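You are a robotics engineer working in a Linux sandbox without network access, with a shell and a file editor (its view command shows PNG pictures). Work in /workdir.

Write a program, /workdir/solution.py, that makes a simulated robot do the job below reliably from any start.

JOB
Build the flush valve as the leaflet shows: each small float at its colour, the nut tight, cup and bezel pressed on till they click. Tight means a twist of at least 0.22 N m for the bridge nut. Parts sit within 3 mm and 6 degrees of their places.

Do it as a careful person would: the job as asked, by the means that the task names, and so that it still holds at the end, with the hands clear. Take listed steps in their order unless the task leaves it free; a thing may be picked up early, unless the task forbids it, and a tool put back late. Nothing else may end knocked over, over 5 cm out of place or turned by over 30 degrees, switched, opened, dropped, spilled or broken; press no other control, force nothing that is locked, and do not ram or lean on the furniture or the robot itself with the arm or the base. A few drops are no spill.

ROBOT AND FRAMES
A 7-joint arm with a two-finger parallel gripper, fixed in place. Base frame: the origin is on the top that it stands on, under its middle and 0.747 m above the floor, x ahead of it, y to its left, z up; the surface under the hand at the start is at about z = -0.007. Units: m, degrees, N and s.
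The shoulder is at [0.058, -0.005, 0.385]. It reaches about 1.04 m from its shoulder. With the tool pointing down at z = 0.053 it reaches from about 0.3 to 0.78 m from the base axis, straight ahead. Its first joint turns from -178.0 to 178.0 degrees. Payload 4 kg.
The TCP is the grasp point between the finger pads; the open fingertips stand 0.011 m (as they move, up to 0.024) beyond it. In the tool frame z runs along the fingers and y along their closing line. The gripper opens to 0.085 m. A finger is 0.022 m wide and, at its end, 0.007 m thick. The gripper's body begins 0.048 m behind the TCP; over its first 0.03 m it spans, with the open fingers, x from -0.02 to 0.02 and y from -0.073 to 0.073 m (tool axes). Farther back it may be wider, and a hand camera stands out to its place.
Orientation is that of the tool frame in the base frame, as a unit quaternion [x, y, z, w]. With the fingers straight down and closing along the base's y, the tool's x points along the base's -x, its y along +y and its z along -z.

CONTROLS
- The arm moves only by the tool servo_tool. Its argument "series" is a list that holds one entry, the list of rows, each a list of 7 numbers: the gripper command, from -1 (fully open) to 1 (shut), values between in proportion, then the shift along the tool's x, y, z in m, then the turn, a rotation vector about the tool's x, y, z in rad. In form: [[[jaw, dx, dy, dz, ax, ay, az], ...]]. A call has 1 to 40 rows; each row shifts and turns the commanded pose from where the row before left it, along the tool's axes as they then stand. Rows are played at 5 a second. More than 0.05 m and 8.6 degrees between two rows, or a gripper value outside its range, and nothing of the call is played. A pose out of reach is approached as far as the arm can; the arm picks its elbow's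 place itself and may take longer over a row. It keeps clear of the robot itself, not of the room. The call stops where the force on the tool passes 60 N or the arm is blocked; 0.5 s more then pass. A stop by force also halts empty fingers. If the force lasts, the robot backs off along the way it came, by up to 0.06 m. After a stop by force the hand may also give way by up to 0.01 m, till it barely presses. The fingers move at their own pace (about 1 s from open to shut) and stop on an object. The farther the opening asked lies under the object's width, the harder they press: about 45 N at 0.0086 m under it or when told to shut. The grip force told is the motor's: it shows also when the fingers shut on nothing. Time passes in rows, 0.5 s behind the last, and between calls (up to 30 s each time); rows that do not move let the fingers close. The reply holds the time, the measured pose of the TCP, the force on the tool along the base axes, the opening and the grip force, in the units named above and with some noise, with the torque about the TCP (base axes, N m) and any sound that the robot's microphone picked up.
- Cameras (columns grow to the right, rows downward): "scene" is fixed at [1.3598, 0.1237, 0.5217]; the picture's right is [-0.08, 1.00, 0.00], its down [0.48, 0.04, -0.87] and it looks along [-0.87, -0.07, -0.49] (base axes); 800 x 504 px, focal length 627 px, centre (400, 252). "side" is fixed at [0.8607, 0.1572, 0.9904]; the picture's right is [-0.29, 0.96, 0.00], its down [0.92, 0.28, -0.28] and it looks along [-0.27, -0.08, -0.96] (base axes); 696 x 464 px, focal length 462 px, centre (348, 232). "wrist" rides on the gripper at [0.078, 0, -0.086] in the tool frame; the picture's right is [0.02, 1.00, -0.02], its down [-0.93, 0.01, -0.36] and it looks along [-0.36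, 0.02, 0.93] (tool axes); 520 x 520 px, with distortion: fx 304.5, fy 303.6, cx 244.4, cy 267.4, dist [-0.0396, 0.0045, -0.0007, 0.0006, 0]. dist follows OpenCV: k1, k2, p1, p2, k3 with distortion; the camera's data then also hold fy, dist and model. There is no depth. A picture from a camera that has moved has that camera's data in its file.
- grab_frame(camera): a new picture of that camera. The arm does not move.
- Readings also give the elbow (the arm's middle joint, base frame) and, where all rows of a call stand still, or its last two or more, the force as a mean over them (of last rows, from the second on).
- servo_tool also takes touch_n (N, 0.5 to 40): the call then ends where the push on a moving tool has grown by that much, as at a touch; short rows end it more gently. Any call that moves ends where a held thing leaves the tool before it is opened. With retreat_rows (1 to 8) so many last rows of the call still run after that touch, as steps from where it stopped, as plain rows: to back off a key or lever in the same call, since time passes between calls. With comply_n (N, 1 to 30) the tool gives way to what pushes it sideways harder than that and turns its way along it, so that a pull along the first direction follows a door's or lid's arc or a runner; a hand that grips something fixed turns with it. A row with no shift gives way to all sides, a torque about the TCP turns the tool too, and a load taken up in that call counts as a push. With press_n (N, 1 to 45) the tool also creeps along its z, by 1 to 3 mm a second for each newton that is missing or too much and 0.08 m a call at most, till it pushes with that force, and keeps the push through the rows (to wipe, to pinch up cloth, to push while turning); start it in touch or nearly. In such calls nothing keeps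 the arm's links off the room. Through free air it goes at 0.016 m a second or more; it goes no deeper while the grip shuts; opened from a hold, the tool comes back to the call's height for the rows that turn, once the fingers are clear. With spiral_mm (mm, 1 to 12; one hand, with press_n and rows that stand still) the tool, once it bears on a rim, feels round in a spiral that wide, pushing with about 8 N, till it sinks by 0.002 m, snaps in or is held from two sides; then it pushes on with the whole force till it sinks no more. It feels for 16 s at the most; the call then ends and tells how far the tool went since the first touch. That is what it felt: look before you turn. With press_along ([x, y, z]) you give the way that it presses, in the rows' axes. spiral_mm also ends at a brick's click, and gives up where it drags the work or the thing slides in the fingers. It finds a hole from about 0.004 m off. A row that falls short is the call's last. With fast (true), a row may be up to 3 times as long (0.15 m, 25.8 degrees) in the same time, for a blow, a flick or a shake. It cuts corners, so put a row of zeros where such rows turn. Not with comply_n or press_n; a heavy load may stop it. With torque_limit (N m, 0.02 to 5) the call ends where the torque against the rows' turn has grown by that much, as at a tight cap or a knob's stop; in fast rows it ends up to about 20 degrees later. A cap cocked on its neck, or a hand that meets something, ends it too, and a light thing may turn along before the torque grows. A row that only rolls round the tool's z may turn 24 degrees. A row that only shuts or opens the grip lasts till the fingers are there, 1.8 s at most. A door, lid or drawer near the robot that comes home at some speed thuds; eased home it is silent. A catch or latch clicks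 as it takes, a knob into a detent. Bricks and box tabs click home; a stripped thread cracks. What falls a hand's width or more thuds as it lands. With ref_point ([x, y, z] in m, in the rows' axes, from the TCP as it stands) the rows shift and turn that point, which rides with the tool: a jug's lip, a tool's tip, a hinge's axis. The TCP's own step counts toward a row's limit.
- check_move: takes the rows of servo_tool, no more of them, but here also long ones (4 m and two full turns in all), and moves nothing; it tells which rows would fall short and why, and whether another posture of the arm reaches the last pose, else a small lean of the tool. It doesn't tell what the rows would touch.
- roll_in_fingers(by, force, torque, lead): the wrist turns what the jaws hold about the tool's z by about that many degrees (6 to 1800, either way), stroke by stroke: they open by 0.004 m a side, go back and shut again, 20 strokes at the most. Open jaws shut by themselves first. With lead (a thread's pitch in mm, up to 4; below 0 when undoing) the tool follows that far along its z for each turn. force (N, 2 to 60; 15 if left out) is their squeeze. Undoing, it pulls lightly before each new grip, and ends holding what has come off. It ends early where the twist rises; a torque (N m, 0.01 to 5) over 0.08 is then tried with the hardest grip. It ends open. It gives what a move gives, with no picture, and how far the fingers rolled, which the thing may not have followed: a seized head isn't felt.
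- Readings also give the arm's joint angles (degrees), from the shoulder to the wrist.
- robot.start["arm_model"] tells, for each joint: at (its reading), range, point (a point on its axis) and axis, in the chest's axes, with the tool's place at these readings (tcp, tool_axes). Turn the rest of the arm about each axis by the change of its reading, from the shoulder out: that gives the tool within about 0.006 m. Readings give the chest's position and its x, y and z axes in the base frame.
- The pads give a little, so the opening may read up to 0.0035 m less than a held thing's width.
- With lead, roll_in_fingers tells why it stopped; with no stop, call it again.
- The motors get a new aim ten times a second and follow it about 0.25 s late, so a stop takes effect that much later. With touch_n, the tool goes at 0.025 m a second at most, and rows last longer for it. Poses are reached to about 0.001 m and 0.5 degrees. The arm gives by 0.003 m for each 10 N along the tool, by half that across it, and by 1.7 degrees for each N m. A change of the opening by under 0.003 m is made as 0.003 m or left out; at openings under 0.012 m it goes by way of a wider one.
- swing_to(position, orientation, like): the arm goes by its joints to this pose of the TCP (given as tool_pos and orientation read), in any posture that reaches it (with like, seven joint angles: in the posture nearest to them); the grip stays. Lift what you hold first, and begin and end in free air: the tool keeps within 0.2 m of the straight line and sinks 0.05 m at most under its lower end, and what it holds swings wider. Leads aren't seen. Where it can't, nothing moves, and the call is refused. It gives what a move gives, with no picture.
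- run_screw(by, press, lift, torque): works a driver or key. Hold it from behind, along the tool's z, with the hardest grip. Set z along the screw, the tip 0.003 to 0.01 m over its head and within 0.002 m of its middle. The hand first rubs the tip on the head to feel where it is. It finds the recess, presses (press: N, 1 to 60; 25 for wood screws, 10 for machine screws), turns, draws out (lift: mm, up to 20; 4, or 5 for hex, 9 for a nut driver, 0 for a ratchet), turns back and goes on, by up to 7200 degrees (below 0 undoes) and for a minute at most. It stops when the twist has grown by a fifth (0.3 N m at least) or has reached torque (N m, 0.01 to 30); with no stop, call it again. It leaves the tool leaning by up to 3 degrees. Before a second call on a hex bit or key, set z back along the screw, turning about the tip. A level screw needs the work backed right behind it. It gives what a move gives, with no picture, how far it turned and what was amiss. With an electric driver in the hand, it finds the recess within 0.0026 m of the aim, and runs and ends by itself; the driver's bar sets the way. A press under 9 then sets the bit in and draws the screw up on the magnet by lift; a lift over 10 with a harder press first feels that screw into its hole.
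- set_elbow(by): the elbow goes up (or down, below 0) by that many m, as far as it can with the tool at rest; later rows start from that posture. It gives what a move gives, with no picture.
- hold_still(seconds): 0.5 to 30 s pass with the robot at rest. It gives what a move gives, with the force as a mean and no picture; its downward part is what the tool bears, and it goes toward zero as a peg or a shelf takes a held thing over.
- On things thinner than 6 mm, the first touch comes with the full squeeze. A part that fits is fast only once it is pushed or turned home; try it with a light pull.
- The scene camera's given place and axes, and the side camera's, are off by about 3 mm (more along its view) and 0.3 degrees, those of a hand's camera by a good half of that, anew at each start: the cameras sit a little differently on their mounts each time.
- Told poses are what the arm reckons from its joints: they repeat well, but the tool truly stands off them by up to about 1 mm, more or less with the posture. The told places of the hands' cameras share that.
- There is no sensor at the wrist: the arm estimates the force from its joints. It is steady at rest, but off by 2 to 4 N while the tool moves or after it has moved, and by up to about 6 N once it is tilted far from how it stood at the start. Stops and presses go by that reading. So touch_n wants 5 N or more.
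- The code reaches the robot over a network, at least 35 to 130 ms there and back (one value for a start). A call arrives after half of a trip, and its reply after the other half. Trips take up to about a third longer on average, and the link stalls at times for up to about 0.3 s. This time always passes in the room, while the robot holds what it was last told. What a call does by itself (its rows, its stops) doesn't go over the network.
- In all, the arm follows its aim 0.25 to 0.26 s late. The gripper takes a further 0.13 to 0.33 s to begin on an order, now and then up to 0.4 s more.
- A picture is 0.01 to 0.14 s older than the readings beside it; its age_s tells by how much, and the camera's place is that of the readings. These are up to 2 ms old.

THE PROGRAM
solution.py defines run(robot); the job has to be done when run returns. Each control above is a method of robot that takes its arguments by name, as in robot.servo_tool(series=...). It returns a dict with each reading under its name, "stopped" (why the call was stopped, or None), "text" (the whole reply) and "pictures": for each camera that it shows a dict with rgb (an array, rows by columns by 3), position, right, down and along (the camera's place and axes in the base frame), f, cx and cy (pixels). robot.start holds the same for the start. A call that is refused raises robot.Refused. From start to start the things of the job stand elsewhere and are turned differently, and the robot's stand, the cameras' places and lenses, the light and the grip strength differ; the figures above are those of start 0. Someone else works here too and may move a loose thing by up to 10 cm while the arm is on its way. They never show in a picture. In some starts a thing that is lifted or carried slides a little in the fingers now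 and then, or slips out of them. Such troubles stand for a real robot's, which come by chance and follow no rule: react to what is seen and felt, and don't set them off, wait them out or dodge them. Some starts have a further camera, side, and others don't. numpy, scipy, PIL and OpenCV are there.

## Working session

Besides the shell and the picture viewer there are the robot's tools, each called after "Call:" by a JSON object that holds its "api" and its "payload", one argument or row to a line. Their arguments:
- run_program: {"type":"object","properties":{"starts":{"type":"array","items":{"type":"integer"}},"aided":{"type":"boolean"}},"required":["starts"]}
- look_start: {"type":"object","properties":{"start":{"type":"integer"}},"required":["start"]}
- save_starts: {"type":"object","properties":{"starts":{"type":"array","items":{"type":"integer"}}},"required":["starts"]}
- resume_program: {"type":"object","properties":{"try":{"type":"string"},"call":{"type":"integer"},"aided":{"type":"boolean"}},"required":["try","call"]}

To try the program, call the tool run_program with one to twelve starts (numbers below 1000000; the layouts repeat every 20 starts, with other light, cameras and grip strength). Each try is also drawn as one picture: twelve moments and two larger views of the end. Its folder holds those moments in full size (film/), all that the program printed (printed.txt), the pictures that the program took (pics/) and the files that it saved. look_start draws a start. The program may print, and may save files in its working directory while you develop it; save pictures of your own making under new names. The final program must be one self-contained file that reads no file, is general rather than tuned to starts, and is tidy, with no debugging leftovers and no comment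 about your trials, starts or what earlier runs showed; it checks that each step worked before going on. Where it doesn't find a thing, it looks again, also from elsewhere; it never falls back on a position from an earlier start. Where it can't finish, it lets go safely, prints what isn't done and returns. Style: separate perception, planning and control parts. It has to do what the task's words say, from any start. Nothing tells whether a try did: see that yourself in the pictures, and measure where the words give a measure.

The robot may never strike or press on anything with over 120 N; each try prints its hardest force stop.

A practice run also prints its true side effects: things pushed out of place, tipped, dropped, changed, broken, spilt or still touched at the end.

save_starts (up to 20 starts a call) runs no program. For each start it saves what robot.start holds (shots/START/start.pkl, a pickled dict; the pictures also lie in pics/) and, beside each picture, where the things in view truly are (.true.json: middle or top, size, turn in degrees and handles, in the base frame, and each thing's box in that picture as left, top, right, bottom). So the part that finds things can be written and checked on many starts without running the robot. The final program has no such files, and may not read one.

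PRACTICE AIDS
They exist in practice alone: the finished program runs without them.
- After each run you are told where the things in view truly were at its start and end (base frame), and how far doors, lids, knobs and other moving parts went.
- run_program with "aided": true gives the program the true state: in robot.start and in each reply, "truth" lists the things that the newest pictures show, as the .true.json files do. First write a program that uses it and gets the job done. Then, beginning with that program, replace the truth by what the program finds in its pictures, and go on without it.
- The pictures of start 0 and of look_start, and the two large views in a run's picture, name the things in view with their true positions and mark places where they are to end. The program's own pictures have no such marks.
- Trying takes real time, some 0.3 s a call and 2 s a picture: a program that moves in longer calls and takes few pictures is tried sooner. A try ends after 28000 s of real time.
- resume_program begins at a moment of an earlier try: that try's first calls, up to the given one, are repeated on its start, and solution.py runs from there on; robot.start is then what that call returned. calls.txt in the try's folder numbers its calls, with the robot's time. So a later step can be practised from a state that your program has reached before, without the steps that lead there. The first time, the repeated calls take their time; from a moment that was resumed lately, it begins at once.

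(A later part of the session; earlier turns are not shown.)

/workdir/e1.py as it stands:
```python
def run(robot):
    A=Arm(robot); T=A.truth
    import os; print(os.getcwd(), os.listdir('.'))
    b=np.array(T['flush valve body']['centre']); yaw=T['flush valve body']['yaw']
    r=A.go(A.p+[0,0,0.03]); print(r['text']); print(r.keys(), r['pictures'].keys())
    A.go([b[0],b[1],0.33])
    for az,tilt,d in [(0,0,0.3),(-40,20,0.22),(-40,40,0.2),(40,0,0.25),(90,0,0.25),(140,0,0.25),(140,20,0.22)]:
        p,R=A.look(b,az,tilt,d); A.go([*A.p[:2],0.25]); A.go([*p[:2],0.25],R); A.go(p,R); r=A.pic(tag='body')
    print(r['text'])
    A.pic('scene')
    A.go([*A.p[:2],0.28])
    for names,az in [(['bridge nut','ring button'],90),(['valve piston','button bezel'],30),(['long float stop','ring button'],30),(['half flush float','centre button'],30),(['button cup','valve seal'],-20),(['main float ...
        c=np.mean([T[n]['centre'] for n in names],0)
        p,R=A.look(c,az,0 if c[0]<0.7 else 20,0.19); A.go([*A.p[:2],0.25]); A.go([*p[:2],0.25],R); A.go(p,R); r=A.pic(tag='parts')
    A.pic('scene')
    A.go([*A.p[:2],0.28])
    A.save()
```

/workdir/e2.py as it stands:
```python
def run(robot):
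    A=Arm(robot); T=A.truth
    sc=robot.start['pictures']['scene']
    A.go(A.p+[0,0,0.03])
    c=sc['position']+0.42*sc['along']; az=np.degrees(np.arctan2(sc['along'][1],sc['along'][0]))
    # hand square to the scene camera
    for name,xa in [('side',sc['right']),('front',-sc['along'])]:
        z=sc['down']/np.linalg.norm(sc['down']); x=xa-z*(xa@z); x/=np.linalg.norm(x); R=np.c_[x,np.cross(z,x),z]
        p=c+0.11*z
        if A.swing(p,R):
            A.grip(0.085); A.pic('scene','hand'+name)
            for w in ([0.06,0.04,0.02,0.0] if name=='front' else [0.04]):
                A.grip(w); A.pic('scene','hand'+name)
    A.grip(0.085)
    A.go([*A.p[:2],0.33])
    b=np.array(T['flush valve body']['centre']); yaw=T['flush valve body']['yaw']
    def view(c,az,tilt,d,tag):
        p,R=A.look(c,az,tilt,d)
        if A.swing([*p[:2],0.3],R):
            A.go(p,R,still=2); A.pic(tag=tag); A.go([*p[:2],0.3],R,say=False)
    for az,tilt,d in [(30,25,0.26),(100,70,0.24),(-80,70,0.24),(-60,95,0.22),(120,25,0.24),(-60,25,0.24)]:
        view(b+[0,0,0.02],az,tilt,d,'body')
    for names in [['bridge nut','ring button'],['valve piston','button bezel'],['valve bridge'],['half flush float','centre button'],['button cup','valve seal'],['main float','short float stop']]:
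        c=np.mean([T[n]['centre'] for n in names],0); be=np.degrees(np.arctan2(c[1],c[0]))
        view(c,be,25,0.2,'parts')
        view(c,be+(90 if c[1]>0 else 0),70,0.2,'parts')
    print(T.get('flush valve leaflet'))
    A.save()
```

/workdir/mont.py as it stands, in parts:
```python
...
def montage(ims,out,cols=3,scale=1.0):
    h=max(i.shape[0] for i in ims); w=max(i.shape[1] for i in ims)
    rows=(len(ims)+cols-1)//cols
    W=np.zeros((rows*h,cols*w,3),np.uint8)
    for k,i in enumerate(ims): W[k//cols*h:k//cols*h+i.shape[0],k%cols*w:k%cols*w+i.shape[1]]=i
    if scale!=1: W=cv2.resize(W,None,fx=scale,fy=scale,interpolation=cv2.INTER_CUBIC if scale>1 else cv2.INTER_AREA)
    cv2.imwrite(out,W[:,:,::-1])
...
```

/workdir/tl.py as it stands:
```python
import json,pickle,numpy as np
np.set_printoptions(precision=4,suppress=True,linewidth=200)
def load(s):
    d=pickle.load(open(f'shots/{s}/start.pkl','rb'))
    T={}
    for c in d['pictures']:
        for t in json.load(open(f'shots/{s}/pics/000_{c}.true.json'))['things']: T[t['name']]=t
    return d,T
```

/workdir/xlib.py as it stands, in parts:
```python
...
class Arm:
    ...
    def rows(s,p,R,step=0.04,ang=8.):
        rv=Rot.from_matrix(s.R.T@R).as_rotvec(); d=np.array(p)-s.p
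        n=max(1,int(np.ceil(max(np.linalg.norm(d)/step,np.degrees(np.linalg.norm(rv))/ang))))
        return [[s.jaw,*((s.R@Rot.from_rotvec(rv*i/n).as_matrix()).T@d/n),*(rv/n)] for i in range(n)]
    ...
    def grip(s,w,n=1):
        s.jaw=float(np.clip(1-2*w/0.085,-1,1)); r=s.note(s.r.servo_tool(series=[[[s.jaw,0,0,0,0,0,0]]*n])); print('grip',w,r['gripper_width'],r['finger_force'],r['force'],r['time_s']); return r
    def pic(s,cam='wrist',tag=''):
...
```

View /workdir/v/a.png

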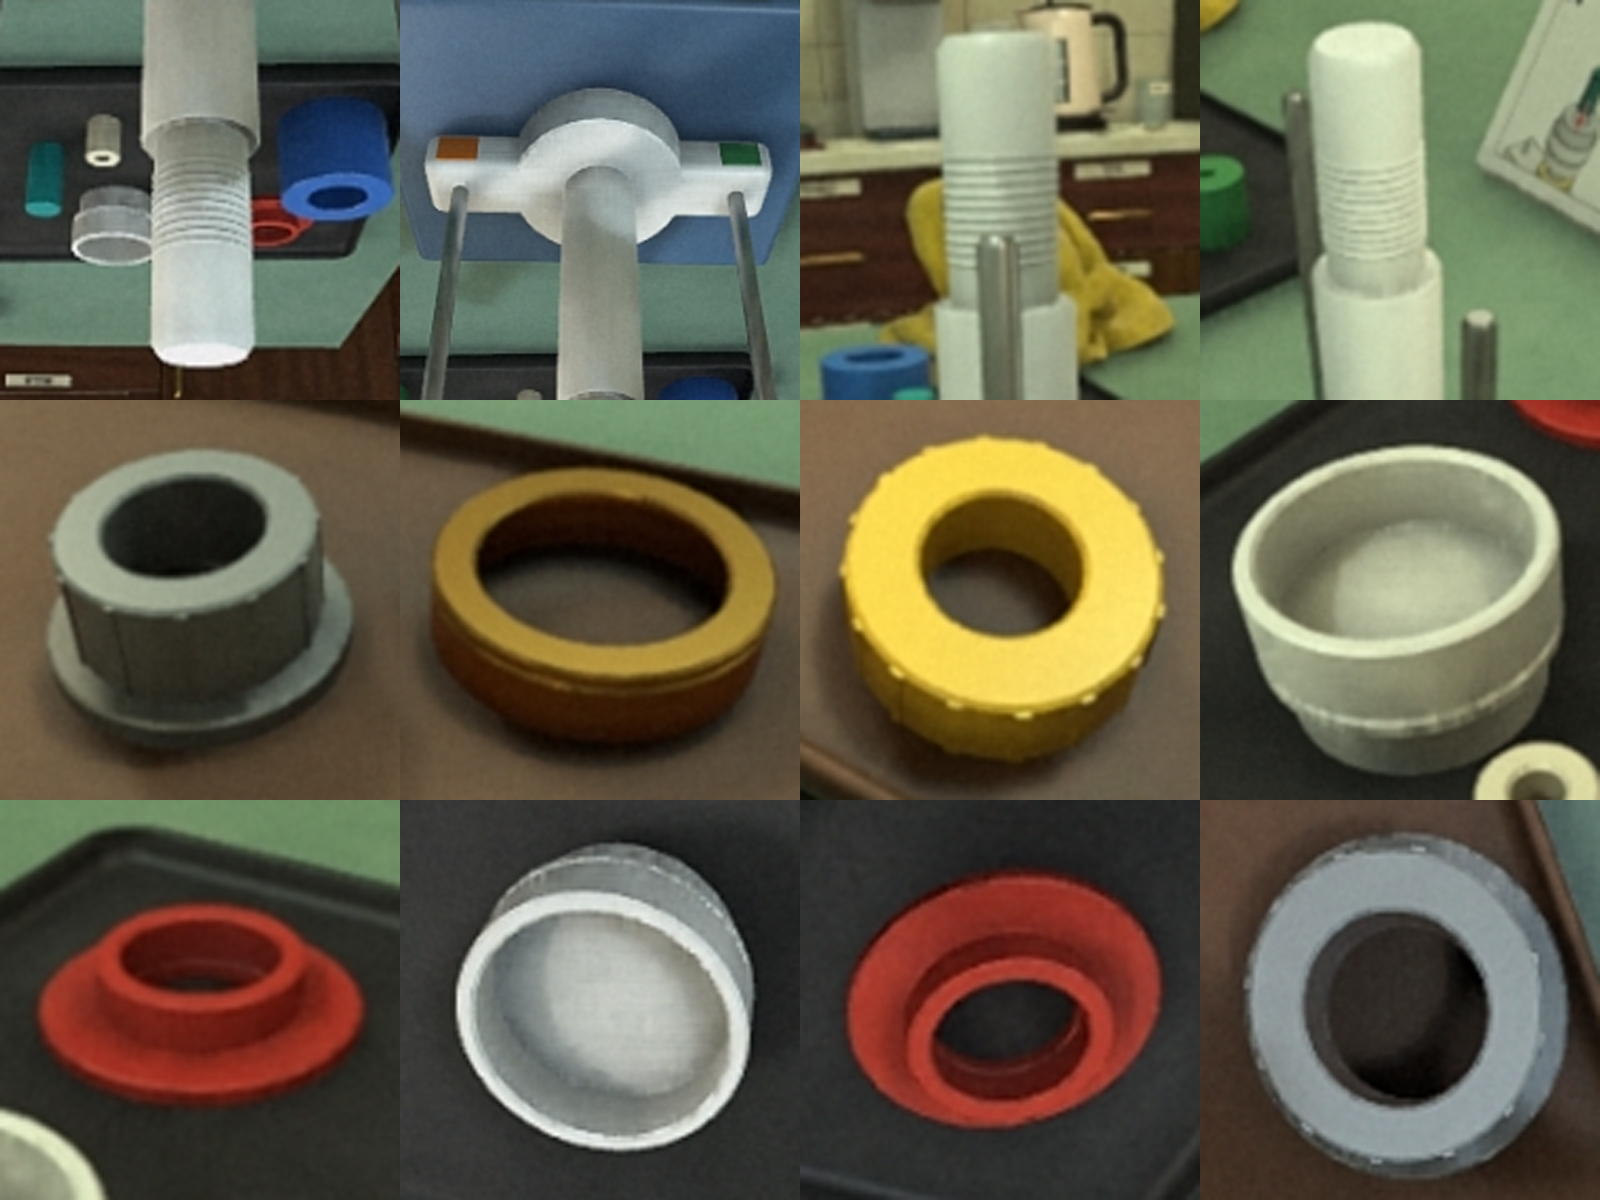

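```bash
cd /workdir; mkdir -p src; cat > src/20_camera.py <<'E'


class Picture:
    """One image with the camera that took it; `axes` holds right, down and along as rows."""

    def __init__(self, data):
        self.rgb = np.asarray(data["rgb"], np.uint8)
        self.eye = np.array(data["position"], float)
        self.axes = np.array([data["right"], data["down"], data["along"]], float)
        self.focal = np.array([data["f"], data.get("fy", data["f"])], float)
        self.centre = np.array([data["cx"], data["cy"]], float) - PIXEL_SHIFT
        self.lens = np.array(data.get("dist", np.zeros(5)), float)
        self.size = np.array(self.rgb.shape[1::-1])
        self.hand = None
        self.smooth = cv2.GaussianBlur(self.rgb.astype(np.float32), (0, 0), 0.7)

    def project(self, points):
        """Pixels of base-frame points; those behind or far beside the camera land outside the image."""
        local = (points - self.eye) @ self.axes.T
        depth = np.maximum(local[..., 2], 1e-4)
        x, y = local[..., 0] / depth, local[..., 1] / depth
        k1, k2, p1, p2, k3 = self.lens
        xc, yc = np.clip(x, -2, 2), np.clip(y, -2, 2)
        r2 = np.minimum(x * x + y * y, 2.2)
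        gain = 1 + r2 * (k1 + r2 * (k2 + r2 * k3))
        u = x * gain + 2 * p1 * xc * yc + p2 * (r2 + 2 * xc * xc)
        v = y * gain + 2 * p2 * xc * yc + p1 * (r2 + 2 * yc * yc)
        return np.clip(np.stack([u, v], -1), -20, 20) * self.focal + self.centre

    def rays(self, pixels):
        """Base-frame directions of the lines of sight through pixels."""
        matrix = np.array([[self.focal[0], 0, self.centre[0]], [0, self.focal[1], self.centre[1]], [0, 0, 1]])
        flat = cv2.undistortPoints(np.asarray(pixels, float).reshape(-1, 1, 2), matrix, self.lens)[:, 0]
        return np.c_[flat, np.ones(len(flat))] @ self.axes

    def on_level(self, pixels, z):
        """Where the lines of sight through pixels meet the level plane at height z."""
        rays = self.rays(pixels)
        return self.eye + rays * ((z - self.eye[2]) / np.minimum(rays[:, 2:], -0.05))

    def inside(self, pixels, border=3):
        return ((pixels >= border) & (pixels <= self.size - 1 - border)).all(-1)

    def shows(self, points, solids=(), border=3):
        """Which points lie in the image with neither the hand nor one of the solids before them."""
        seen = self.inside(self.project(points), border)
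        for solid in ([self.hand] if self.hand else []) + list(solids):
            if seen.any():
                seen[seen] = ~solid.hides(points[seen], self.eye)
        return seen

    def colours(self, pixels):
        return sample(self.smooth, pixels)

    def contrast(self, pixels, normals):
        """Size of the colour step across each pixel along its normal, with the step along the edge taken off."""
        across = self.colours(pixels + normals) - self.colours(pixels - normals)
        tangents = normals[..., ::-1] * (1, -1)
        along = self.colours(pixels + tangents) - self.colours(pixels - tangents)
        return np.maximum(np.linalg.norm(across, axis=-1) - 1.5 * np.linalg.norm(along, axis=-1), 0)


def sample(image, pixels):
    """Bilinear lookup for any array of pixels."""
    flat = np.asarray(pixels, np.float32).reshape(-1, 2)
    grid = np.zeros((len(flat) // 1024 + 1, 1024, 2), np.float32)
    grid.reshape(-1, 2)[:len(flat)] = flat
    values = cv2.remap(image, grid, None, cv2.INTER_LINEAR, borderMode=cv2.BORDER_REPLICATE)
    return values.reshape(-1, *image.shape[2:])[:len(flat)].reshape(*np.shape(pixels)[:-1], *image.shape[2:])
E
python3 -c "
from tl import *
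import cv2,mont
from scipy.spatial.transform import Rotation as Rot
PIXEL_SHIFT=0.5
exec(open('src/20_camera.py').read())
ims=[]
for s in [1,3,7,17]:
    d,T=load(s); P=Picture(d['pictures']['wrist']); R=Rot.from_quat(d['orientation']).as_matrix(); p=np.array(d['tool_pos'])
    for sg in (-1,1):
        C=np.array([[x,sg*y,z] for x in (-.011,.011) for y in (.04265,.04265+.0065) for z in (.011-.0375,.011)])
        uv=P.project(C@R.T+p); c=uv.mean(0).astype(int); r=65; k=3
        im=cv2.resize(P.rgb[c[1]-r:c[1]+r,c[0]-r:c[0]+r],None,fx=k,fy=k,interpolation=cv2.INTER_CUBIC)
        im=(255*(im/255)**0.6).astype(np.uint8)
        for u in uv: cv2.circle(im,tuple(np.round((u-c+r+.5)*k-.5).astype(int)),2,(255,0,0),-1)
        ims.append(im)
mont.montage(ims,'v/a.png',4)
"
```

```text
(no output)
```

View /workdir/v/a.png

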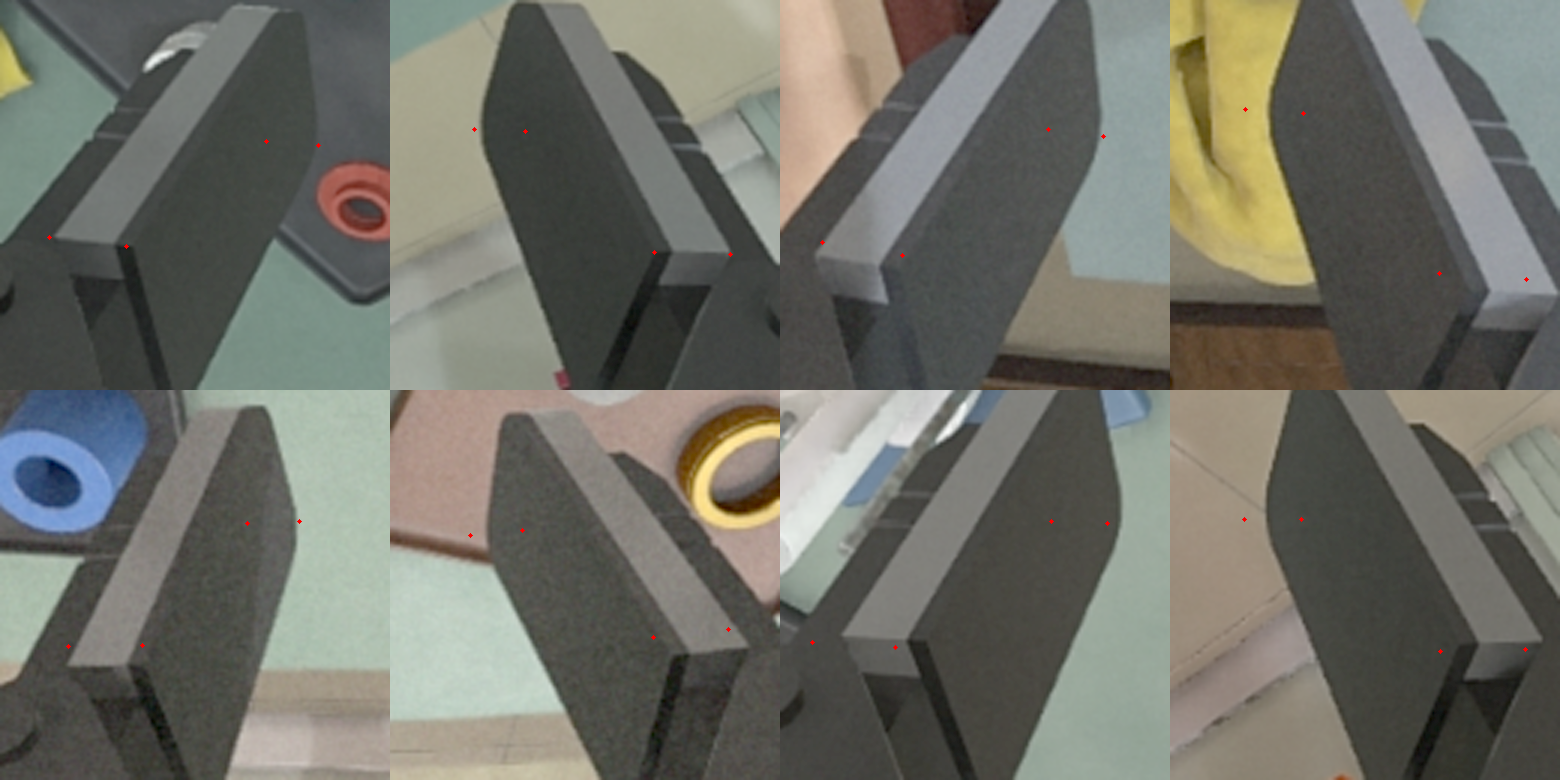

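```bash
cd /workdir; cat > src/00_head.py <<'E'
"""Builds the flush valve from its loose parts, in the leaflet's order.

The file has four parts:
  models      the shapes of the kit and of the hand
  perception  finds and measures those shapes in pictures
  planning    chooses grasps, views and arm postures that are clear of everything
  control     moves the arm and runs the steps, checking each before the next

Lengths are in metres and angles in radians, unless a name says otherwise.
"""
import copy
from dataclasses import dataclass, field

import cv2
import numpy as np
from scipy.spatial import cKDTree
from scipy.spatial.transform import Rotation

MM = 0.001
DEG = np.pi / 180
UP = np.array([0.0, 0.0, 1.0])
PIXEL_SHIFT = 0.5


def turn(vector):
    """Rotation matrix of a rotation vector."""
    return cv2.Rodrigues(np.asarray(vector, float))[0]


def turn_vector(matrix):
    return Rotation.from_matrix(matrix).as_rotvec()


def unit(vectors):
    return vectors / np.maximum(np.linalg.norm(vectors, axis=-1, keepdims=True), 1e-12)


def wrap(angle):
    return (angle + np.pi) % (2 * np.pi) - np.pi


def bearing(vector):
    return float(np.arctan2(vector[1], vector[0]))


def level_distance(a, b):
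    return float(np.hypot(a[0] - b[0], a[1] - b[1]))
E
cat > src/10_shapes.py <<'E'


# ======================================================================================================
# Models
# ======================================================================================================

class Shape:
    """A union of upright tubes and of boxes, given in millimetres at the kit's nominal size.

    tubes: (x, y, bore radius, outer radius, bottom, top); boxes: (x0, x1, y0, y1, z0, z1);
    circles: (x, y, z, radius) and lines: (start, end) are further edges that show on the surface.
    """

    def __init__(self, tubes=(), boxes=(), circles=(), lines=()):
        self.tubes = np.array(tubes, float).reshape(-1, 6) * MM
        self.boxes = np.array(boxes, float).reshape(-1, 3, 2) * MM
        rings = [tuple(c) for c in np.array(circles, float).reshape(-1, 4) * MM]
        for x, y, bore, outer, bottom, top in self.tubes:
            rings += [(x, y, z, r) for z in (bottom, top) for r in (bore, outer) if r > 0]
        self.rings = [ring for ring in rings if rings.count(ring) == 1]
        self.lines = list(np.array(lines, float).reshape(-1, 2, 3) * MM)
        for box in self.boxes:
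            corners = np.stack(np.meshgrid(*box, indexing="ij"), -1).reshape(8, 3)
            self.lines += [corners[[i, i | bit]] for i in range(8) for bit in (1, 2, 4) if not i & bit]
        self.height = max([*self.tubes[:, 5], *self.boxes[:, 2, 1]], default=0.0)
        self.radius = max([*self.tubes[:, 3], *np.hypot(self.boxes[:, 0, 1], self.boxes[:, 1, 1])], default=0.0)

    def outline(self, eye):
        """Points on the edges that show from `eye`, their tangents and the number of the edge of each."""
        edges = []
        for x, y, z, r in self.rings:
            angles = np.linspace(0, 2 * np.pi, int(np.clip(r / MM * 5, 20, 72)), endpoint=False)
            cos, sin, zero = np.cos(angles), np.sin(angles), 0 * angles
            edges.append((np.c_[x + r * cos, y + r * sin, z + zero], np.c_[-sin, cos, zero]))
        lines = list(self.lines)
        for x, y, _, r, bottom, top in self.tubes:
            away = level_distance(eye, (x, y))
            for side in (-1, 1) if away > 1.2 * r else ():
                angle = bearing(eye[:2] - (x, y)) + side * np.arccos(r / away)
                lines.append(np.array([[x + r * np.cos(angle), y + r * np.sin(angle), z] for z in (bottom, top)]))
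        for start, end in lines:
            count = int(np.clip(np.linalg.norm(end - start) / (1.5 * MM), 3, 36))
            share = (np.arange(count)[:, None] + 1) / (count + 1)
            edges.append((start + share * (end - start), np.tile(unit(end - start), (count, 1))))
        points, tangents = (np.vstack(column) for column in zip(*edges))
        numbers = np.repeat(np.arange(len(edges)), [len(edge[0]) for edge in edges])
        seen = ~self.hides(points, eye, -0.15 * MM) & ~self.hides(points + unit(eye - points) * MM, eye, -0.01 * MM)
        return points[seen], tangents[seen], numbers[seen]

    def hides(self, points, eye, grow):
        """Whether the shape, grown by a margin, lies between each point and the eye."""
        rays = eye - points
        rays = np.where(np.abs(rays) < 1e-9, 1e-9, rays)
        hidden = np.zeros(len(points), bool)
        for x, y, bore, outer, bottom, top in self.tubes:
            spans = (np.array([bottom - grow, top + grow]) - points[:, 2:]) / rays[:, 2:]
            first, last = np.maximum(spans.min(1), 0), np.minimum(spans.max(1), 1)
            start, slope = points[:, :2] - (x, y), rays[:, :2]
            nearest = np.clip(-(start * slope).sum(1) / (slope * slope).sum(1), first, last)
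            near, a, b = (np.linalg.norm(start + slope * t[:, None], axis=1) for t in (nearest, first, last))
            hidden |= (first < last) & (near < outer + grow) & ((np.maximum(a, b) > bore - grow) | (bore == 0))
        for box in self.boxes:
            spans = (box + (-grow, grow) - points[:, :, None]) / rays[:, :, None]
            hidden |= np.maximum(spans.min(2).max(1), 0) < np.minimum(spans.max(2).min(1), 1)
        return hidden

    def distance(self, points):
        """Distance of points from the shape with its bores filled; below zero inside."""
        best = np.full(points.shape[:-1], np.inf)
        for x, y, _, outer, bottom, top in self.tubes:
            side = np.hypot(points[..., 0] - x, points[..., 1] - y) - outer
            end = np.abs(points[..., 2] - (bottom + top) / 2) - (top - bottom) / 2
            outside = np.hypot(np.maximum(side, 0), np.maximum(end, 0))
            best = np.minimum(best, outside + np.minimum(np.maximum(side, end), 0))
        for box in self.boxes:
            over = np.abs(points - box.mean(1)) - (box[:, 1] - box[:, 0]) / 2
            best = np.minimum(best, np.linalg.norm(np.maximum(over, 0), axis=-1) + np.minimum(over.max(-1), 0))
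        return best


@dataclass
class Solid:
    """A shape at a place: `pos` is the middle of its underside."""
    shape: Shape
    pos: np.ndarray
    rot: np.ndarray = field(default_factory=lambda: np.eye(3))
    scale: float = 1.0

    def to_base(self, local):
        return self.pos + self.scale * np.asarray(local) @ self.rot.T

    def to_local(self, points):
        return (points - self.pos) @ self.rot / self.scale

    def hides(self, points, eye):
        return self.shape.hides(self.to_local(points), self.to_local(eye), 1.2 * MM)

    def distance(self, points):
        return self.scale * self.shape.distance(self.to_local(points))

    def moved(self, shift=(0, 0, 0), spin=(0, 0, 0), about=None, growth=0.0):
        about = self.pos if about is None else about
        rot = turn(spin)
        return Solid(self.shape, about + shift + rot @ (self.pos - about), rot @ self.rot, self.scale + growth)

    def carried_by(self, pos, rot):
        """This solid, given in a frame at (pos, rot), in the base frame."""
        return Solid(self.shape, pos + rot @ self.pos, rot @ self.rot, self.scale)

    def seen_from(self, pos, rot):
        """This solid in the frame at (pos, rot)."""
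        return Solid(self.shape, rot.T @ (self.pos - pos), rot.T @ self.rot, self.scale)

    @property
    def height(self):
        return self.scale * self.shape.height

    @property
    def radius(self):
        return self.scale * self.shape.radius

    @property
    def axis(self):
        return self.rot[:, 2]

    @property
    def middle(self):
        return self.pos + self.axis * self.height / 2

    @property
    def top(self):
        return self.pos + self.axis * self.height

    @property
    def yaw(self):
        return bearing(self.rot[:, 0])
E
cat > src/22_fit.py <<'E'


def image_edges(solid, picture, local, tangents):
    """Pixels of a solid's edge points, the edges' normals there and how many pixels a metre of edge covers."""
    pixels = picture.project(solid.to_base(local))
    along = (picture.project(solid.to_base(local + tangents * 1e-4)) - pixels) / 1e-4
    return pixels, unit(along[:, ::-1] * (1, -1)), np.linalg.norm(along, axis=1)


def visible_edges(solid, picture, others=()):
    """The solid's edge points that the picture shows, with their tangents, pixels, normals and weights.

    Points that lie so near another edge that the two blur into one get little weight.
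    """
    local, tangents, numbers = solid.shape.outline(solid.to_local(picture.eye))
    seen = picture.shows(solid.to_base(local), others)
    local, tangents, numbers = local[seen], tangents[seen], numbers[seen]
    pixels, normals, stretch = image_edges(solid, picture, local, tangents)
    weights = np.ones(len(local))
    if len(local) > 1:
        weights = np.clip(stretch / np.percentile(stretch, 75), 0, 1)
        pairs = cKDTree(pixels).query_pairs(5.0, output_type="ndarray")
        a, b = np.r_[pairs, pairs[:, ::-1]].T
        gap = np.abs(((pixels[a] - pixels[b]) * normals[a]).sum(1))
        crowded = (numbers[a] != numbers[b]) & (np.abs((normals[a] * normals[b]).sum(1)) > 0.9)
        weights[np.unique(a[crowded & (gap > 0.6) & (gap < 2.6)])] *= 0.25
    return local, tangents, pixels, normals, weights


def find_edges(picture, pixels, normals, reach):
    """Offset along each normal to the best nearby colour step, and how clear that step is (0 to 1)."""
    steps = np.arange(-reach - 0.5, reach + 0.6, 0.5)
    spots = pixels[:, None] + steps[:, None] * normals[:, None]
    normal, tangent = normals[:, None], (normals[:, ::-1] * (1, -1))[:, None]
    change = sum(picture.colours(spots + k * tangent + 0.75 * normal)
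                 - picture.colours(spots + k * tangent - 0.75 * normal) for k in (-1, 0, 1))
    size = np.linalg.norm(change, axis=-1) / 3
    left, middle, right = size[:, :-2], size[:, 1:-1], size[:, 2:]
    merit = np.sqrt(middle) * ((middle >= left) & (middle > right)) * np.exp(-0.5 * (steps[1:-1] / reach) ** 2)
    rows, best = np.arange(len(pixels)), merit.argmax(1)
    left, middle, right = left[rows, best], middle[rows, best], right[rows, best]
    offset = steps[1:-1][best] + np.clip(0.25 * (right - left) / np.maximum(2 * middle - left - right, 1e-6), -0.3, 0.3)
    return offset, np.clip((middle - 4) / 14, 0, 1) * (merit[rows, best] > 0)


@dataclass
class Fit:
    values: np.ndarray
    spread: np.ndarray
    support: float
    shown: float


def fit_edges(place, spread, pictures, others=(), reaches=(4, 3, 2, 1.5)):
    """Fits place(values, picture) -> Solid to the pictures' edges, from zeros with the given prior spread.

    `support` is the share of the visible outline that lies on an edge, `shown` how much outline was visible.
    """
    spread = np.asarray(spread, float)
    values, identity = np.zeros(len(spread)), np.eye(len(spread))
    result = Fit(values, spread, 0.0, 0.0)
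    for reach in reaches:
        found = []
        for picture in pictures:
            local, _, pixels, normals, weights = visible_edges(place(values * spread, picture), picture, others)
            if len(local) > 5:
                nudged = [picture.project(place((values + 0.01 * e) * spread, picture).to_base(local)) for e in identity]
                slopes = np.stack([((n - pixels) * normals).sum(1) / 0.01 for n in nudged], 1)
                found.append((slopes, weights, *find_edges(picture, pixels, normals, reach)))
        if not found:
            return Fit(values * spread, spread, 0.0, 0.0)
        slopes, weights, offsets, clearness = (np.concatenate(column) for column in zip(*found))
        step = np.zeros(len(spread))
        for softness in reach * np.array([1.0, 0.6, 0.4, 0.3, 0.3]):
            trust = weights * clearness / (1 + ((offsets - slopes @ step) / softness) ** 2) ** 2
            normal = slopes.T @ (slopes * trust[:, None]) + identity
            step = np.linalg.solve(normal, slopes.T @ (trust * offsets) - values)
        values = values + step
        on_edge = (np.abs(offsets - slopes @ step) < 0.9) * np.minimum(3 * clearness, 1)
        result = Fit(values * spread, np.sqrt(np.diag(np.linalg.inv(normal))) * spread,
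                     float(weights @ on_edge / weights.sum()), float(weights.sum()))
    return result


def edge_scores(solid, picture, shifts, others=()):
    """How well the solid's outline lies on the picture's edges (0 to 1) for each of many small shifts."""
    local, _, _, normals, weights = visible_edges(solid, picture, others)
    if len(local) < 10:
        return np.zeros(len(shifts))
    keep = slice(None, None, 1 + len(local) // 200)
    pixels = picture.project(solid.to_base(local[keep]) + np.asarray(shifts)[:, None])
    contrast = picture.contrast(pixels, normals[keep]) * picture.inside(pixels)
    return contrast / (contrast + 15) @ weights[keep] / weights[keep].sum()


def grid(reach, step, first=(1, 0, 0), second=(0, 1, 0)):
    """Shifts that fill a disc in the plane of two directions."""
    ticks = np.arange(-int(reach / step), int(reach / step) + 1) * step
    a, b = (g.ravel() for g in np.meshgrid(ticks, ticks))
    keep = np.hypot(a, b) <= reach + 1e-9
    return np.outer(a[keep], first) + np.outer(b[keep], second)
E
cat > dv.py <<'E'
import glob,pickle,mont
from tl import *
for _f in sorted(glob.glob('/workdir/src/*.py')): exec(compile(open(_f).read(),_f,'exec'))
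def overlay(P,solids,c=None,r=60,out=400,others=(),gamma=1.0):
    if c is None: c=P.project(solids[0].middle)
    c=np.array(c,float); k=out/(2*r)
    M=np.array([[k,0,out/2-c[0]*k],[0,k,out/2-c[1]*k]])
    im=cv2.warpAffine(P.rgb,M,(out,out),flags=cv2.INTER_CUBIC)
    if gamma!=1: im=(255*(im/255)**gamma).astype(np.uint8)
    for s in solids:
        _,_,px,n,w=visible_edges(s,P,others)
        for u,ww in zip(px,w):
            cv2.circle(im,tuple(np.round((M@np.r_[u,1])*16).astype(int)),14,(255,0,255) if ww>0.3 else (0,255,255),-1,cv2.LINE_AA,4)
    return im
E
cat > c1.py <<'E'
from dv import *
def pads(g):
    a,b,c,d,e,f=g; L=[]
    for s in (-1,1):
        h=42.65
        L+=[((11,s*(h+a),-26),(11,s*(h+a),6)),((11,s*(h+b),-26),(11,s*(h+b),6)),((11,s*(h+1.2),c),(11,s*(h+7.4),c)),((-7,s*h,d),(7,s*h,d)),((e,s*h,-25),(e,s*h,6)),((10.5,s*(h+.5),f),(10.5,s*(h+7),f))]
    return Shape(lines=L)
g=np.array([1.2,7.4,-26.5,11,-11,8.5])
D=[]
for s in range(20):
    d,T=load(s); D.append((Picture(d['pictures']['wrist']),Rotation.from_quat(d['orientation']).as_matrix(),np.array(d['tool_pos'])))
for it in range(4):
    G=[];V=[];ims=[]
    for P,R,p in D:
        S=Solid(pads(g),p,R)
        sh=np.vstack([grid(4e-3,.4e-3,P.axes[0],P.axes[1])+P.axes[2]*z for z in np.arange(-7e-3,7.1e-3,.7e-3)])
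        S=S.moved(sh[edge_scores(S,P,sh).argmax()])
        F=fit_edges(lambda v,_:S.moved(v),[3e-3]*3,[P],reaches=(2,1.5,1.5))
        S2=S.moved(F.values); V.append(P.axes@(S2.pos-p)*1000)
        F2=fit_edges(lambda v,_:S2.moved(v[:3],P.axes.T@v[3:],S2.pos),[3e-3]*3+[.02]*3,[P],reaches=(1.5,1.5))
        if it==3: print(V[-1].round(2),round(F.support,2),(F.spread*1000).round(2),(F2.values[3:]/DEG).round(2),(F2.spread[3:]/DEG).round(2))
        l,t,n=S2.shape.outline(S2.to_local(P.eye)); px,nr,_=image_edges(S2,P,l,t); o,c=find_edges(P,px,nr,3)
        row=[]
        for k in range(6):
            g2=g.copy(); g2[k]+=.1; l2,_,_=pads(g2).outline(S2.to_local(P.eye)); sl=((P.project(S2.to_base(l2))-px)*nr).sum(1)/.1
            m=(n%6==k)&(c>.3); row.append(np.median(o[m]/sl[m]) if m.any() else np.nan)
        G.append(row); ims.append(overlay(P,[S2],P.project(S2.to_base([0,.045,-.005])),90,gamma=.6))
    print(g,np.nanmedian(G,0),np.nanstd(G,0),np.mean(V,0),np.std(V,0)); g=g+np.nanmedian(G,0)*[1,1,1,1,1,1]
mont.montage(ims[:4],'v/a.png',4)
E
python3 c1.py
```

```text
[  1.2   7.4 -26.5  11.  -11.    8.5] [ 0.0591 -1.0463 -0.0165  0.2842 -0.3083 -0.4259] [0.0208 0.3471 0.0528 0.0959 0.084  0.1445] [ 0.1572 -0.1826  0.044 ] [0.9151 0.7341 2.123 ]
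[  1.2591   6.3537 -26.5165  11.2842 -11.3083   8.0741] [ 0.0169 -0.0124 -0.      0.0099 -0.0015  0.012 ] [0.0267 0.0135 0.046  0.0694 0.0491 0.1106] [ 0.1591 -0.18    0.0667] [0.9095 0.7513 2.1243]
[  1.2761   6.3413 -26.5165  11.2941 -11.3098   8.0861] [ 0.0014 -0.0001  0.005   0.0034  0.0042  0.0059] [0.027  0.0137 0.0451 0.0703 0.0479 0.1139] [ 0.159  -0.1773  0.0651] [0.909  0.7516 2.1209]
[ 0.65 -0.02  0.6 ] 0.96 [0.06 0.04 0.12] [-0.01  0.05 -0.01] [0.29 0.25 0.16]
[ 0.22 -0.11 -0.05] 0.99 [0.05 0.03 0.11] [ 0.13 -0.11  0.02] [0.26 0.23 0.14]
[-0.32 -2.02 -1.74] 0.94 [0.05 0.04 0.15] [ 0.11 -0.22 -0.02] [0.26 0.23 0.15]
[ 0.85 -0.31 -2.89] 0.97 [0.05 0.03 0.09] [ 0.21 -0.04 -0.01] [0.24 0.19 0.13]
[ 0.72  0.78 -1.3 ] 1.0 [0.05 0.03 0.11] [ 0.    0.09 -0.1 ] [0.22 0.2  0.11]
[1.23 0.77 2.99] 0.96 [0.06 0.04 0.16] [ 0.    0.05 -0.11] [0.31 0.29 0.14]
[-1.67 -0.52  1.14] 0.99 [0.06 0.04 0.14] [ 0.01 -0.01 -0.09] [0.31 0.24 0.17]
[ 0.76  0.69 -2.06] 0.99 [0.05 0.03 0.11] [-0.17  0.1  -0.02] [0.27 0.21 0.14]
[0.73 0.76 2.46] 0.99 [0.07 0.04 0.19] [0.13 0.07 0.13] [0.29 0.25 0.14]
[-0.78  1.18 -0.01] 0.96 [0.05 0.03 0.14] [0.03 0.09 0.17] [0.25 0.22 0.14]
[-1.57 -1.05  2.69] 0.98 [0.07 0.04 0.15] [-0.15  0.08  0.09] [0.29 0.26 0.16]
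[ 1.   -0.79  1.15] 0.99 [0.06 0.04 0.13] [-0.04 -0.   -0.04] [0.31 0.23 0.17]
[ 0.63 -0.24 -5.91] 0.98 [0.05 0.03 0.13] [-0.06 -0.12 -0.1 ] [0.23 0.23 0.13]
[-0.01 -0.5  -0.25] 0.97 [0.05 0.03 0.1 ] [-0.18 -0.04  0.  ] [0.25 0.2  0.14]
[-0.94 -0.4   2.3 ] 0.99 [0.06 0.04 0.12] [ 0.04 -0.09  0.1 ] [0.27 0.24 0.13]
[ 0.25  0.08 -0.87] 0.98 [0.06 0.04 0.16] [-0.14  0.06  0.18] [0.27 0.23 0.13]
[ 0.29 -0.6   2.4 ] 0.97 [0.05 0.03 0.14] [ 0.06 -0.06 -0.12] [0.27 0.21 0.14]
[ 1.88 -0.37  0.39] 0.98 [0.04 0.03 0.1 ] [-0.08  0.06  0.03] [0.23 0.21 0.12]
[-0.86  0.2   0.66] 0.99 [0.06 0.04 0.12] [ 0.01 -0.11  0.07] [0.27 0.24 0.15]
[ 0.13 -1.02 -0.47] 1.0 [0.05 0.03 0.11] [-0.07  0.1  -0.05] [0.25 0.22 0.13]
[  1.2774   6.3411 -26.5116  11.2975 -11.3057   8.092 ] [0.0022 0.0013 0.005  0.0041 0.0023 0.0046] [0.0276 0.0138 0.051  0.0716 0.0489 0.1146] [ 0.1588 -0.1742  0.0617] [0.9091 0.7515 2.1224]
```

View /workdir/v/a.png

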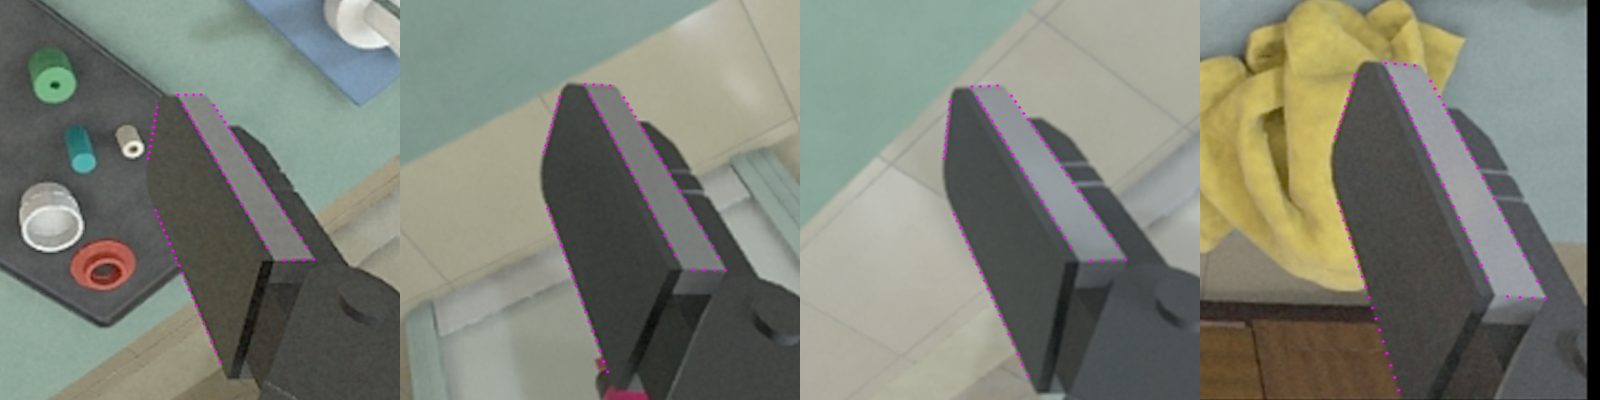

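```bash
cd /workdir; cat > src/12_hand.py <<'E'


FULL_OPENING = 85 * MM
PAD_HALF_WIDTH = 11 * MM


def tip_reach(opening):
    """How far the fingertips stand beyond the TCP; they swing forward on their links as they close."""
    return float(np.sqrt(57.15 ** 2 - (opening / MM / 2 - 5) ** 2) - 32.2) * MM


def hand_shape(opening):
    """Fingers, gripper body, camera and wrist in the tool frame."""
    half, tip = opening / MM / 2, tip_reach(opening) / MM
    boxes = [(-20, 20, -24, 24, -78, -48), (-21, 21, -43, 43, -100, -62), (-54, -28, -26, 26, -119, -81),
             (36, 70, -10, 10, -124, -98), (62, 101, -18, 18, -116, -79), (30, 80, -48, 48, -163, -137)]
    finger = [(11.3, half, half + 7.5, tip - 37.5, tip), (7.5, half + 6, half + 14, tip - 40, tip - 7),
              (19.5, half + 1, half + 14, tip - 60, tip - 37), (13.5, half + 12, half + 31, tip - 60, tip - 42),
              (19.5, 20, max(half + 32, 64), -90, tip - 58)]
    for width, inner, outer, back, front in finger:
        boxes += [(-width, width, inner, outer, back, front), (-width, width, -outer, -inner, back, front)]
    return Shape(tubes=[(0, 0, 0, 41, -270, -98), (0, 0, 0, 50, -350, -270)], boxes=boxes)


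def pad_outline(opening):
    """The edges of the fully opened pads as the hand's camera sees them."""
    lines = []
    for side in (-1, 1):
        face, strip_in, strip_out = (side * (opening / MM / 2 + depth) for depth in (0, 1.28, 6.34))
        lines += [((11, strip_in, -26), (11, strip_in, 6)), ((11, strip_out, -26), (11, strip_out, 6)),
                  ((11, strip_in, -26.5), (11, strip_out, -26.5)), ((10.5, face, 8.1), (10.5, strip_out, 8.1)),
                  ((-7, face, 11.3), (7, face, 11.3)), ((-11.3, face, -25), (-11.3, face, 6))]
    return Shape(lines=lines)
E
cat > src/24_mount.py <<'E'


class CameraMount:
    """Where the hand's camera truly sits, found from how it sees the open finger pads."""

    def __init__(self, data, tool_pos, tool_rot):
        picture = Picture(data)
        self.told_eye = tool_rot.T @ (picture.eye - tool_pos)
        self.told_axes = picture.axes @ tool_rot
        self.eye, self.axes = self.told_eye, self.told_axes
        self.samples = []

    def refine(self, data, opening):
        """Adds a picture taken with the fingers fully open. Returns whether the pads were found in it."""
        picture = Picture(data)
        picture.eye, picture.axes = self.told_eye, self.told_axes
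        pads = Solid(pad_outline(opening), np.zeros(3))
        sideways = grid(4 * MM, 0.4 * MM, *picture.axes[:2])
        shifts = np.vstack([sideways + picture.axes[2] * depth for depth in np.arange(-8.4, 8.5, 0.7) * MM])
        pads = pads.moved(shifts[edge_scores(pads, picture, shifts).argmax()])
        fit = fit_edges(lambda v, _: pads.moved(v[:3], v[3:]), [3 * MM] * 3 + [0.2 * DEG] * 3, [picture],
                        reaches=(2, 1.5, 1.5))
        if fit.support < 0.75:
            return False
        self.samples.append(np.r_[pads.pos + fit.values[:3], fit.values[3:]])
        shift, spin = np.split(np.median(self.samples, 0), 2)
        self.eye, self.axes = turn(spin).T @ (self.told_eye - shift), self.told_axes @ turn(spin)
        return True

    def picture(self, data, opening):
        """The picture with its camera corrected, and with the hand that covers part of it."""
        picture = Picture(data)
        tool_rot = turn(turn_vector(picture.axes.T @ self.told_axes))
        tool_pos = picture.eye - tool_rot @ self.told_eye
        picture.eye, picture.axes = tool_pos + tool_rot @ self.eye, self.axes @ tool_rot.T
        picture.hand = Solid(hand_shape(opening), tool_pos, tool_rot)
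        return picture
E
python3 - <<'E'
s=open('/workdir/src/12_hand.py').read()
s=s.replace('''def hand_shape(opening):
    """Fingers, gripper body, camera and wrist in the tool frame."""
    half, tip = opening / MM / 2, tip_reach(opening) / MM
    boxes = [(-20, 20, -24, 24, -78, -48), (-21, 21, -43, 43, -100, -62), (-54, -28, -26, 26, -119, -81),
             (36, 70, -10, 10, -124, -98), (62, 101, -18, 18, -116, -79), (30, 80, -48, 48, -163, -137)]
''','''def finger_boxes(opening):
    """The pads with their links, in millimetres in the tool frame."""
    half, tip = opening / MM / 2, tip_reach(opening) / MM
    boxes = []
''').replace('''    return Shape(tubes=[(0, 0, 0, 41, -270, -98), (0, 0, 0, 50, -350, -270)], boxes=boxes)
''','''    return boxes
''').replace('''PAD_HALF_WIDTH = 11 * MM
''','''PAD_HALF_WIDTH = 11 * MM
# The palm, the box behind it, the camera on its bracket and the wrist's sensor bar (mm, tool frame).
HAND_BOXES = [(-20, 20, -24, 24, -78, -48), (-21, 21, -43, 43, -100, -62), (-54, -28, -26, 26, -119, -81),
              (36, 70, -10, 10, -124, -98), (62, 101, -18, 18, -116, -79), (30, 80, -48, 48, -163, -137)]
''')
open('/workdir/src/12_hand.py','w').write(s)
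s=open('/workdir/src/24_mount.py').read()
s=s.replace("hand_shape(opening)","Shape(boxes=finger_boxes(opening))")
open('/workdir/src/24_mount.py','w').write(s)
E
cat > c2.py <<'E'
from dv import *
def ring(*t): return Shape(tubes=[(0,0,*x) for x in t])
SH={'valve seal':ring((13.5,28,0,4),(13.5,18,4,13)),'valve piston':ring((13.5,27,0,4),(13.5,22,4,26)),'main float':ring((13.5,26,0,40)),
'long float stop':ring((4,8,0,46)),'short float stop':ring((4,8,0,20)),'half flush float':ring((4,15,0,28)),'full flush float':ring((4,15,0,28)),
'ring button':ring((9.7,20.2,0,26)),'centre button':ring((0,8.75,0,34)),'bridge nut':ring((10,19.5,0,14)),'button cup':ring((0,21,0,14),(21,24,14,30)),'button bezel':ring((21.5,28.5,0,15)),
'valve bridge':Shape(boxes=[(-62,62,-19,19,0,9)],circles=[(0,0,9,11),(-50,0,9,4),(50,0,9,4)]),
'flush valve body':Shape(tubes=[(0,0,0,31,10,24),(0,0,0,12,24,122),(0,0,0,10,122,168),(-50,0,0,3,22,135),(50,0,0,3,22,135)],boxes=[(-80,80,-60,60,0,10),(-61,61,-11,11,10,22)])}
ims=[]
data={}
for run,st,sc in [('002_start0',0,.969),('003_start9',9,1.004)]:
    L=[p for p in pickle.load(open(f'runs/{run}/log.pkl','rb')) if p['cam']=='wrist']; d,T=load(st)
    M=CameraMount(d['pictures']['wrist'],np.array(d['tool_pos']),Rotation.from_quat(d['orientation']).as_matrix())
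    M.refine(d['pictures']['wrist'],d['gripper_width'])
    for p in L[:3]: M.refine(p,p['width'])
    print((np.array(M.samples)*1000).round(2))
    data[st]=([M.picture(p,p['width']) for p in L],L,sc)
import sys
for n,sh in SH.items():
    rows={}
    for st,(Ps,L,sc) in data.items():
        t=L[-1]['truth'][n]
        S=Solid(sh,np.array([*t['centre'][:2],t['foot_top_z'][0]]),turn(UP*t['yaw']*DEG),sc)
        V=[P for P,l in zip(Ps,L) if P.shows(S.middle[None],border=30)[0] and np.linalg.norm(P.eye-S.middle)<0.32 and l['truth'][n]['centre']==t['centre']]
        def oth(P): 
            l=L[Ps.index(P)]['truth']; return [Solid(SH[m],np.array([*l[m]['centre'][:2],l[m]['foot_top_z'][0]]),turn(UP*l[m]['yaw']*DEG),sc) for m in SH if m!=n]
        F=fit_edges(lambda v,_:S.moved(v[:3],UP*v[3]),[3e-3]*3+[.02],V,oth(V[-1]))
        S=S.moved(F.values[:3],UP*F.values[3]); print(n,st,len(V),(F.values*1000).round(2),'z',round(S.pos[2]*1000,2),round(F.support,2))
        for P in V:
            F=fit_edges(lambda v,_:S.moved(v[:3]),[.3e-3]*3,[P],oth(P),reaches=(3,2)); S2=S.moved(F.values)
            l,t_,num=sh.outline(S2.to_local(P.eye)); seen=P.shows(S2.to_base(l),oth(P)); num=num[seen]
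            l,t_,px,nr,w=visible_edges(S2,P,oth(P)); o,c=find_edges(P,px,nr,4)
            for k in np.unique(num):
                m=num==k
                if k<len(sh.rings): dr=unit((l[m]-[*sh.rings[k][:2],0])*[1,1,0]); key=('ring',)+tuple(float(round(x*1000,1)) for x in sh.rings[k])
                elif k<len(sh.rings)+len(sh.lines):
                    ln=sh.lines[k-len(sh.rings)]; mid=ln.mean(0)
                    if abs(ln[0,2]-ln[1,2])>0: continue
                    dr=np.tile(unit(mid*[1,1,0]),(m.sum(),1)); key=('line',)+tuple(float(abs(round(x*1000,1))) for x in mid)
                else:
                    tb=min(sh.tubes,key=lambda tb:abs(level_distance(l[m][0],tb)-tb[3])+(not tb[4]<l[m][0,2]<tb[5])); dr=unit((l[m]-[*tb[:2],0])*[1,1,0]); key=('sil',)+tuple(float(round(x*1000,1)) for x in tb[[0,3,4,5]])
                a=((P.project(S2.to_base(l[m]+dr*1e-4))-px[m])*nr[m]).sum(1)*10; b=((P.project(S2.to_base(l[m]+(UP if key[0]!='sil' else np.array([1,0,0]))*1e-4))-px[m])*nr[m]).sum(1)*10
                rows.setdefault(key,[]).append(np.c_[a,b,o[m],c[m]*w[m]**2])
            if n==sys.argv[1]: ims.append(overlay(P,[S2],r=P.focal[0]*max(S.radius,S.height/2)*1.3/np.linalg.norm(P.eye-S.middle),others=oth(P),out=500))
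    for key,r in sorted(rows.items()):
        r=np.vstack(r); x=np.zeros(2)
        for s_ in (4,2,1,.7,.7,.7):
            w=r[:,3]/(1+((r[:,2]-r[:,:2]@x)/s_)**2)**2; N=r[:,:2].T@(r[:,:2]*w[:,None])+.1*np.eye(2); x=np.linalg.solve(N,r[:,:2].T@(w*r[:,2]))
        if w.sum()>8: print('     ',key,len(r),'w',round(w.mean(),2),'dr,dz',x.round(2))
mont.montage(ims[:6],'v/a.png',3)
E
python3 c2.py 'flush valve body'
```

```text
[[-0.19  0.66  0.55 -0.34 -0.02 -0.01]
 [-0.17  0.66  0.58 -0.38  0.32 -0.19]
 [-0.2   0.65  0.6  -0.25  0.15 -0.02]
 [-0.18  0.67  0.53 -0.13 -0.09  0.38]]
[[-0.83 -0.77 -0.57 -1.97 -0.24  1.32]
 [-0.8  -0.77 -0.55 -1.74 -0.15  1.66]
 [-0.78 -0.78 -0.65 -2.06 -0.01  1.23]
 [-0.8  -0.76 -0.56 -2.16  0.04  1.75]]
valve seal 0 3 [-0.26  0.71  0.54  0.01] z -3.46 0.7
valve seal 9 4 [-0.61 -0.4  -1.43  0.01] z -4.43 0.78
      ('ring', 0.0, 0.0, 0.0, 13.5) 144 w 0.45 dr,dz [0.36 1.49]
      ('ring', 0.0, 0.0, 0.0, 28.0) 229 w 0.34 dr,dz [-0.26  3.68]
      ('ring', 0.0, 0.0, 4.0, 18.0) 240 w 0.48 dr,dz [-0.37  0.67]
      ('ring', 0.0, 0.0, 4.0, 28.0) 449 w 0.47 dr,dz [-0.05 -0.12]
      ('ring', 0.0, 0.0, 13.0, 13.5) 469 w 0.62 dr,dz [ 0.17 -0.04]
      ('ring', 0.0, 0.0, 13.0, 18.0) 504 w 0.44 dr,dz [-0.19 -0.18]
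      ('sil', 0.0, 18.0, 4.0, 13.0) 84 w 0.1 dr,dz [-0.58  0.28]
      ('sil', 0.0, 28.0, 0.0, 4.0) 42 w 0.24 dr,dz [-0.33  0.11]
valve piston 0 2 [ 0.34  0.45  0.68 -0.  ] z -3.32 0.7
valve piston 9 3 [-0.24 -0.4  -1.4  -0.  ] z -4.4 0.61
      ('ring', 0.0, 0.0, 0.0, 13.5) 110 w 0.41 dr,dz [-0.01  1.27]
      ('ring', 0.0, 0.0, 0.0, 27.0) 103 w 0.26 dr,dz [0.03 1.3 ]
      ('ring', 0.0, 0.0, 4.0, 22.0) 118 w 0.16 dr,dz [-0.8  -2.27]
      ('ring', 0.0, 0.0, 4.0, 27.0) 256 w 0.44 dr,dz [-0.09  1.57]
      ('ring', 0.0, 0.0, 26.0, 13.5) 324 w 0.57 dr,dz [0.22 0.03]
      ('ring', 0.0, 0.0, 26.0, 22.0) 337 w 0.45 dr,dz [-0.26 -0.08]
      ('sil', 0.0, 22.0, 4.0, 26.0) 98 w 0.15 dr,dz [0.1  0.25]
main float 0 3 [0.06 0.79 0.24 0.01] z -3.76 0.83
main float 9 5 [-0.36 -0.54 -1.68 -0.  ] z -4.68 0.84
      ('ring', 0.0, 0.0, 0.0, 26.0) 221 w 0.47 dr,dz [-0.13  1.27]
      ('ring', 0.0, 0.0, 40.0, 13.5) 529 w 0.63 dr,dz [ 0.22 -0.11]
      ('ring', 0.0, 0.0, 40.0, 26.0) 497 w 0.65 dr,dz [-0.07 -0.07]
      ('sil', 0.0, 26.0, 0.0, 40.0) 362 w 0.27 dr,dz [-0.03 -0.01]
long float stop 0 3 [ 0.27  0.61 -0.05  0.  ] z -4.05 0.84Traceback (most recent call last):
  File "/workdir/c2.py", line 26, in <module>
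    F=fit_edges(lambda v,_:S.moved(v[:3],UP*v[3]),[3e-3]*3+[.02],V,oth(V[-1]))
                                                                       ~^^^^
IndexError: list index out of range
```

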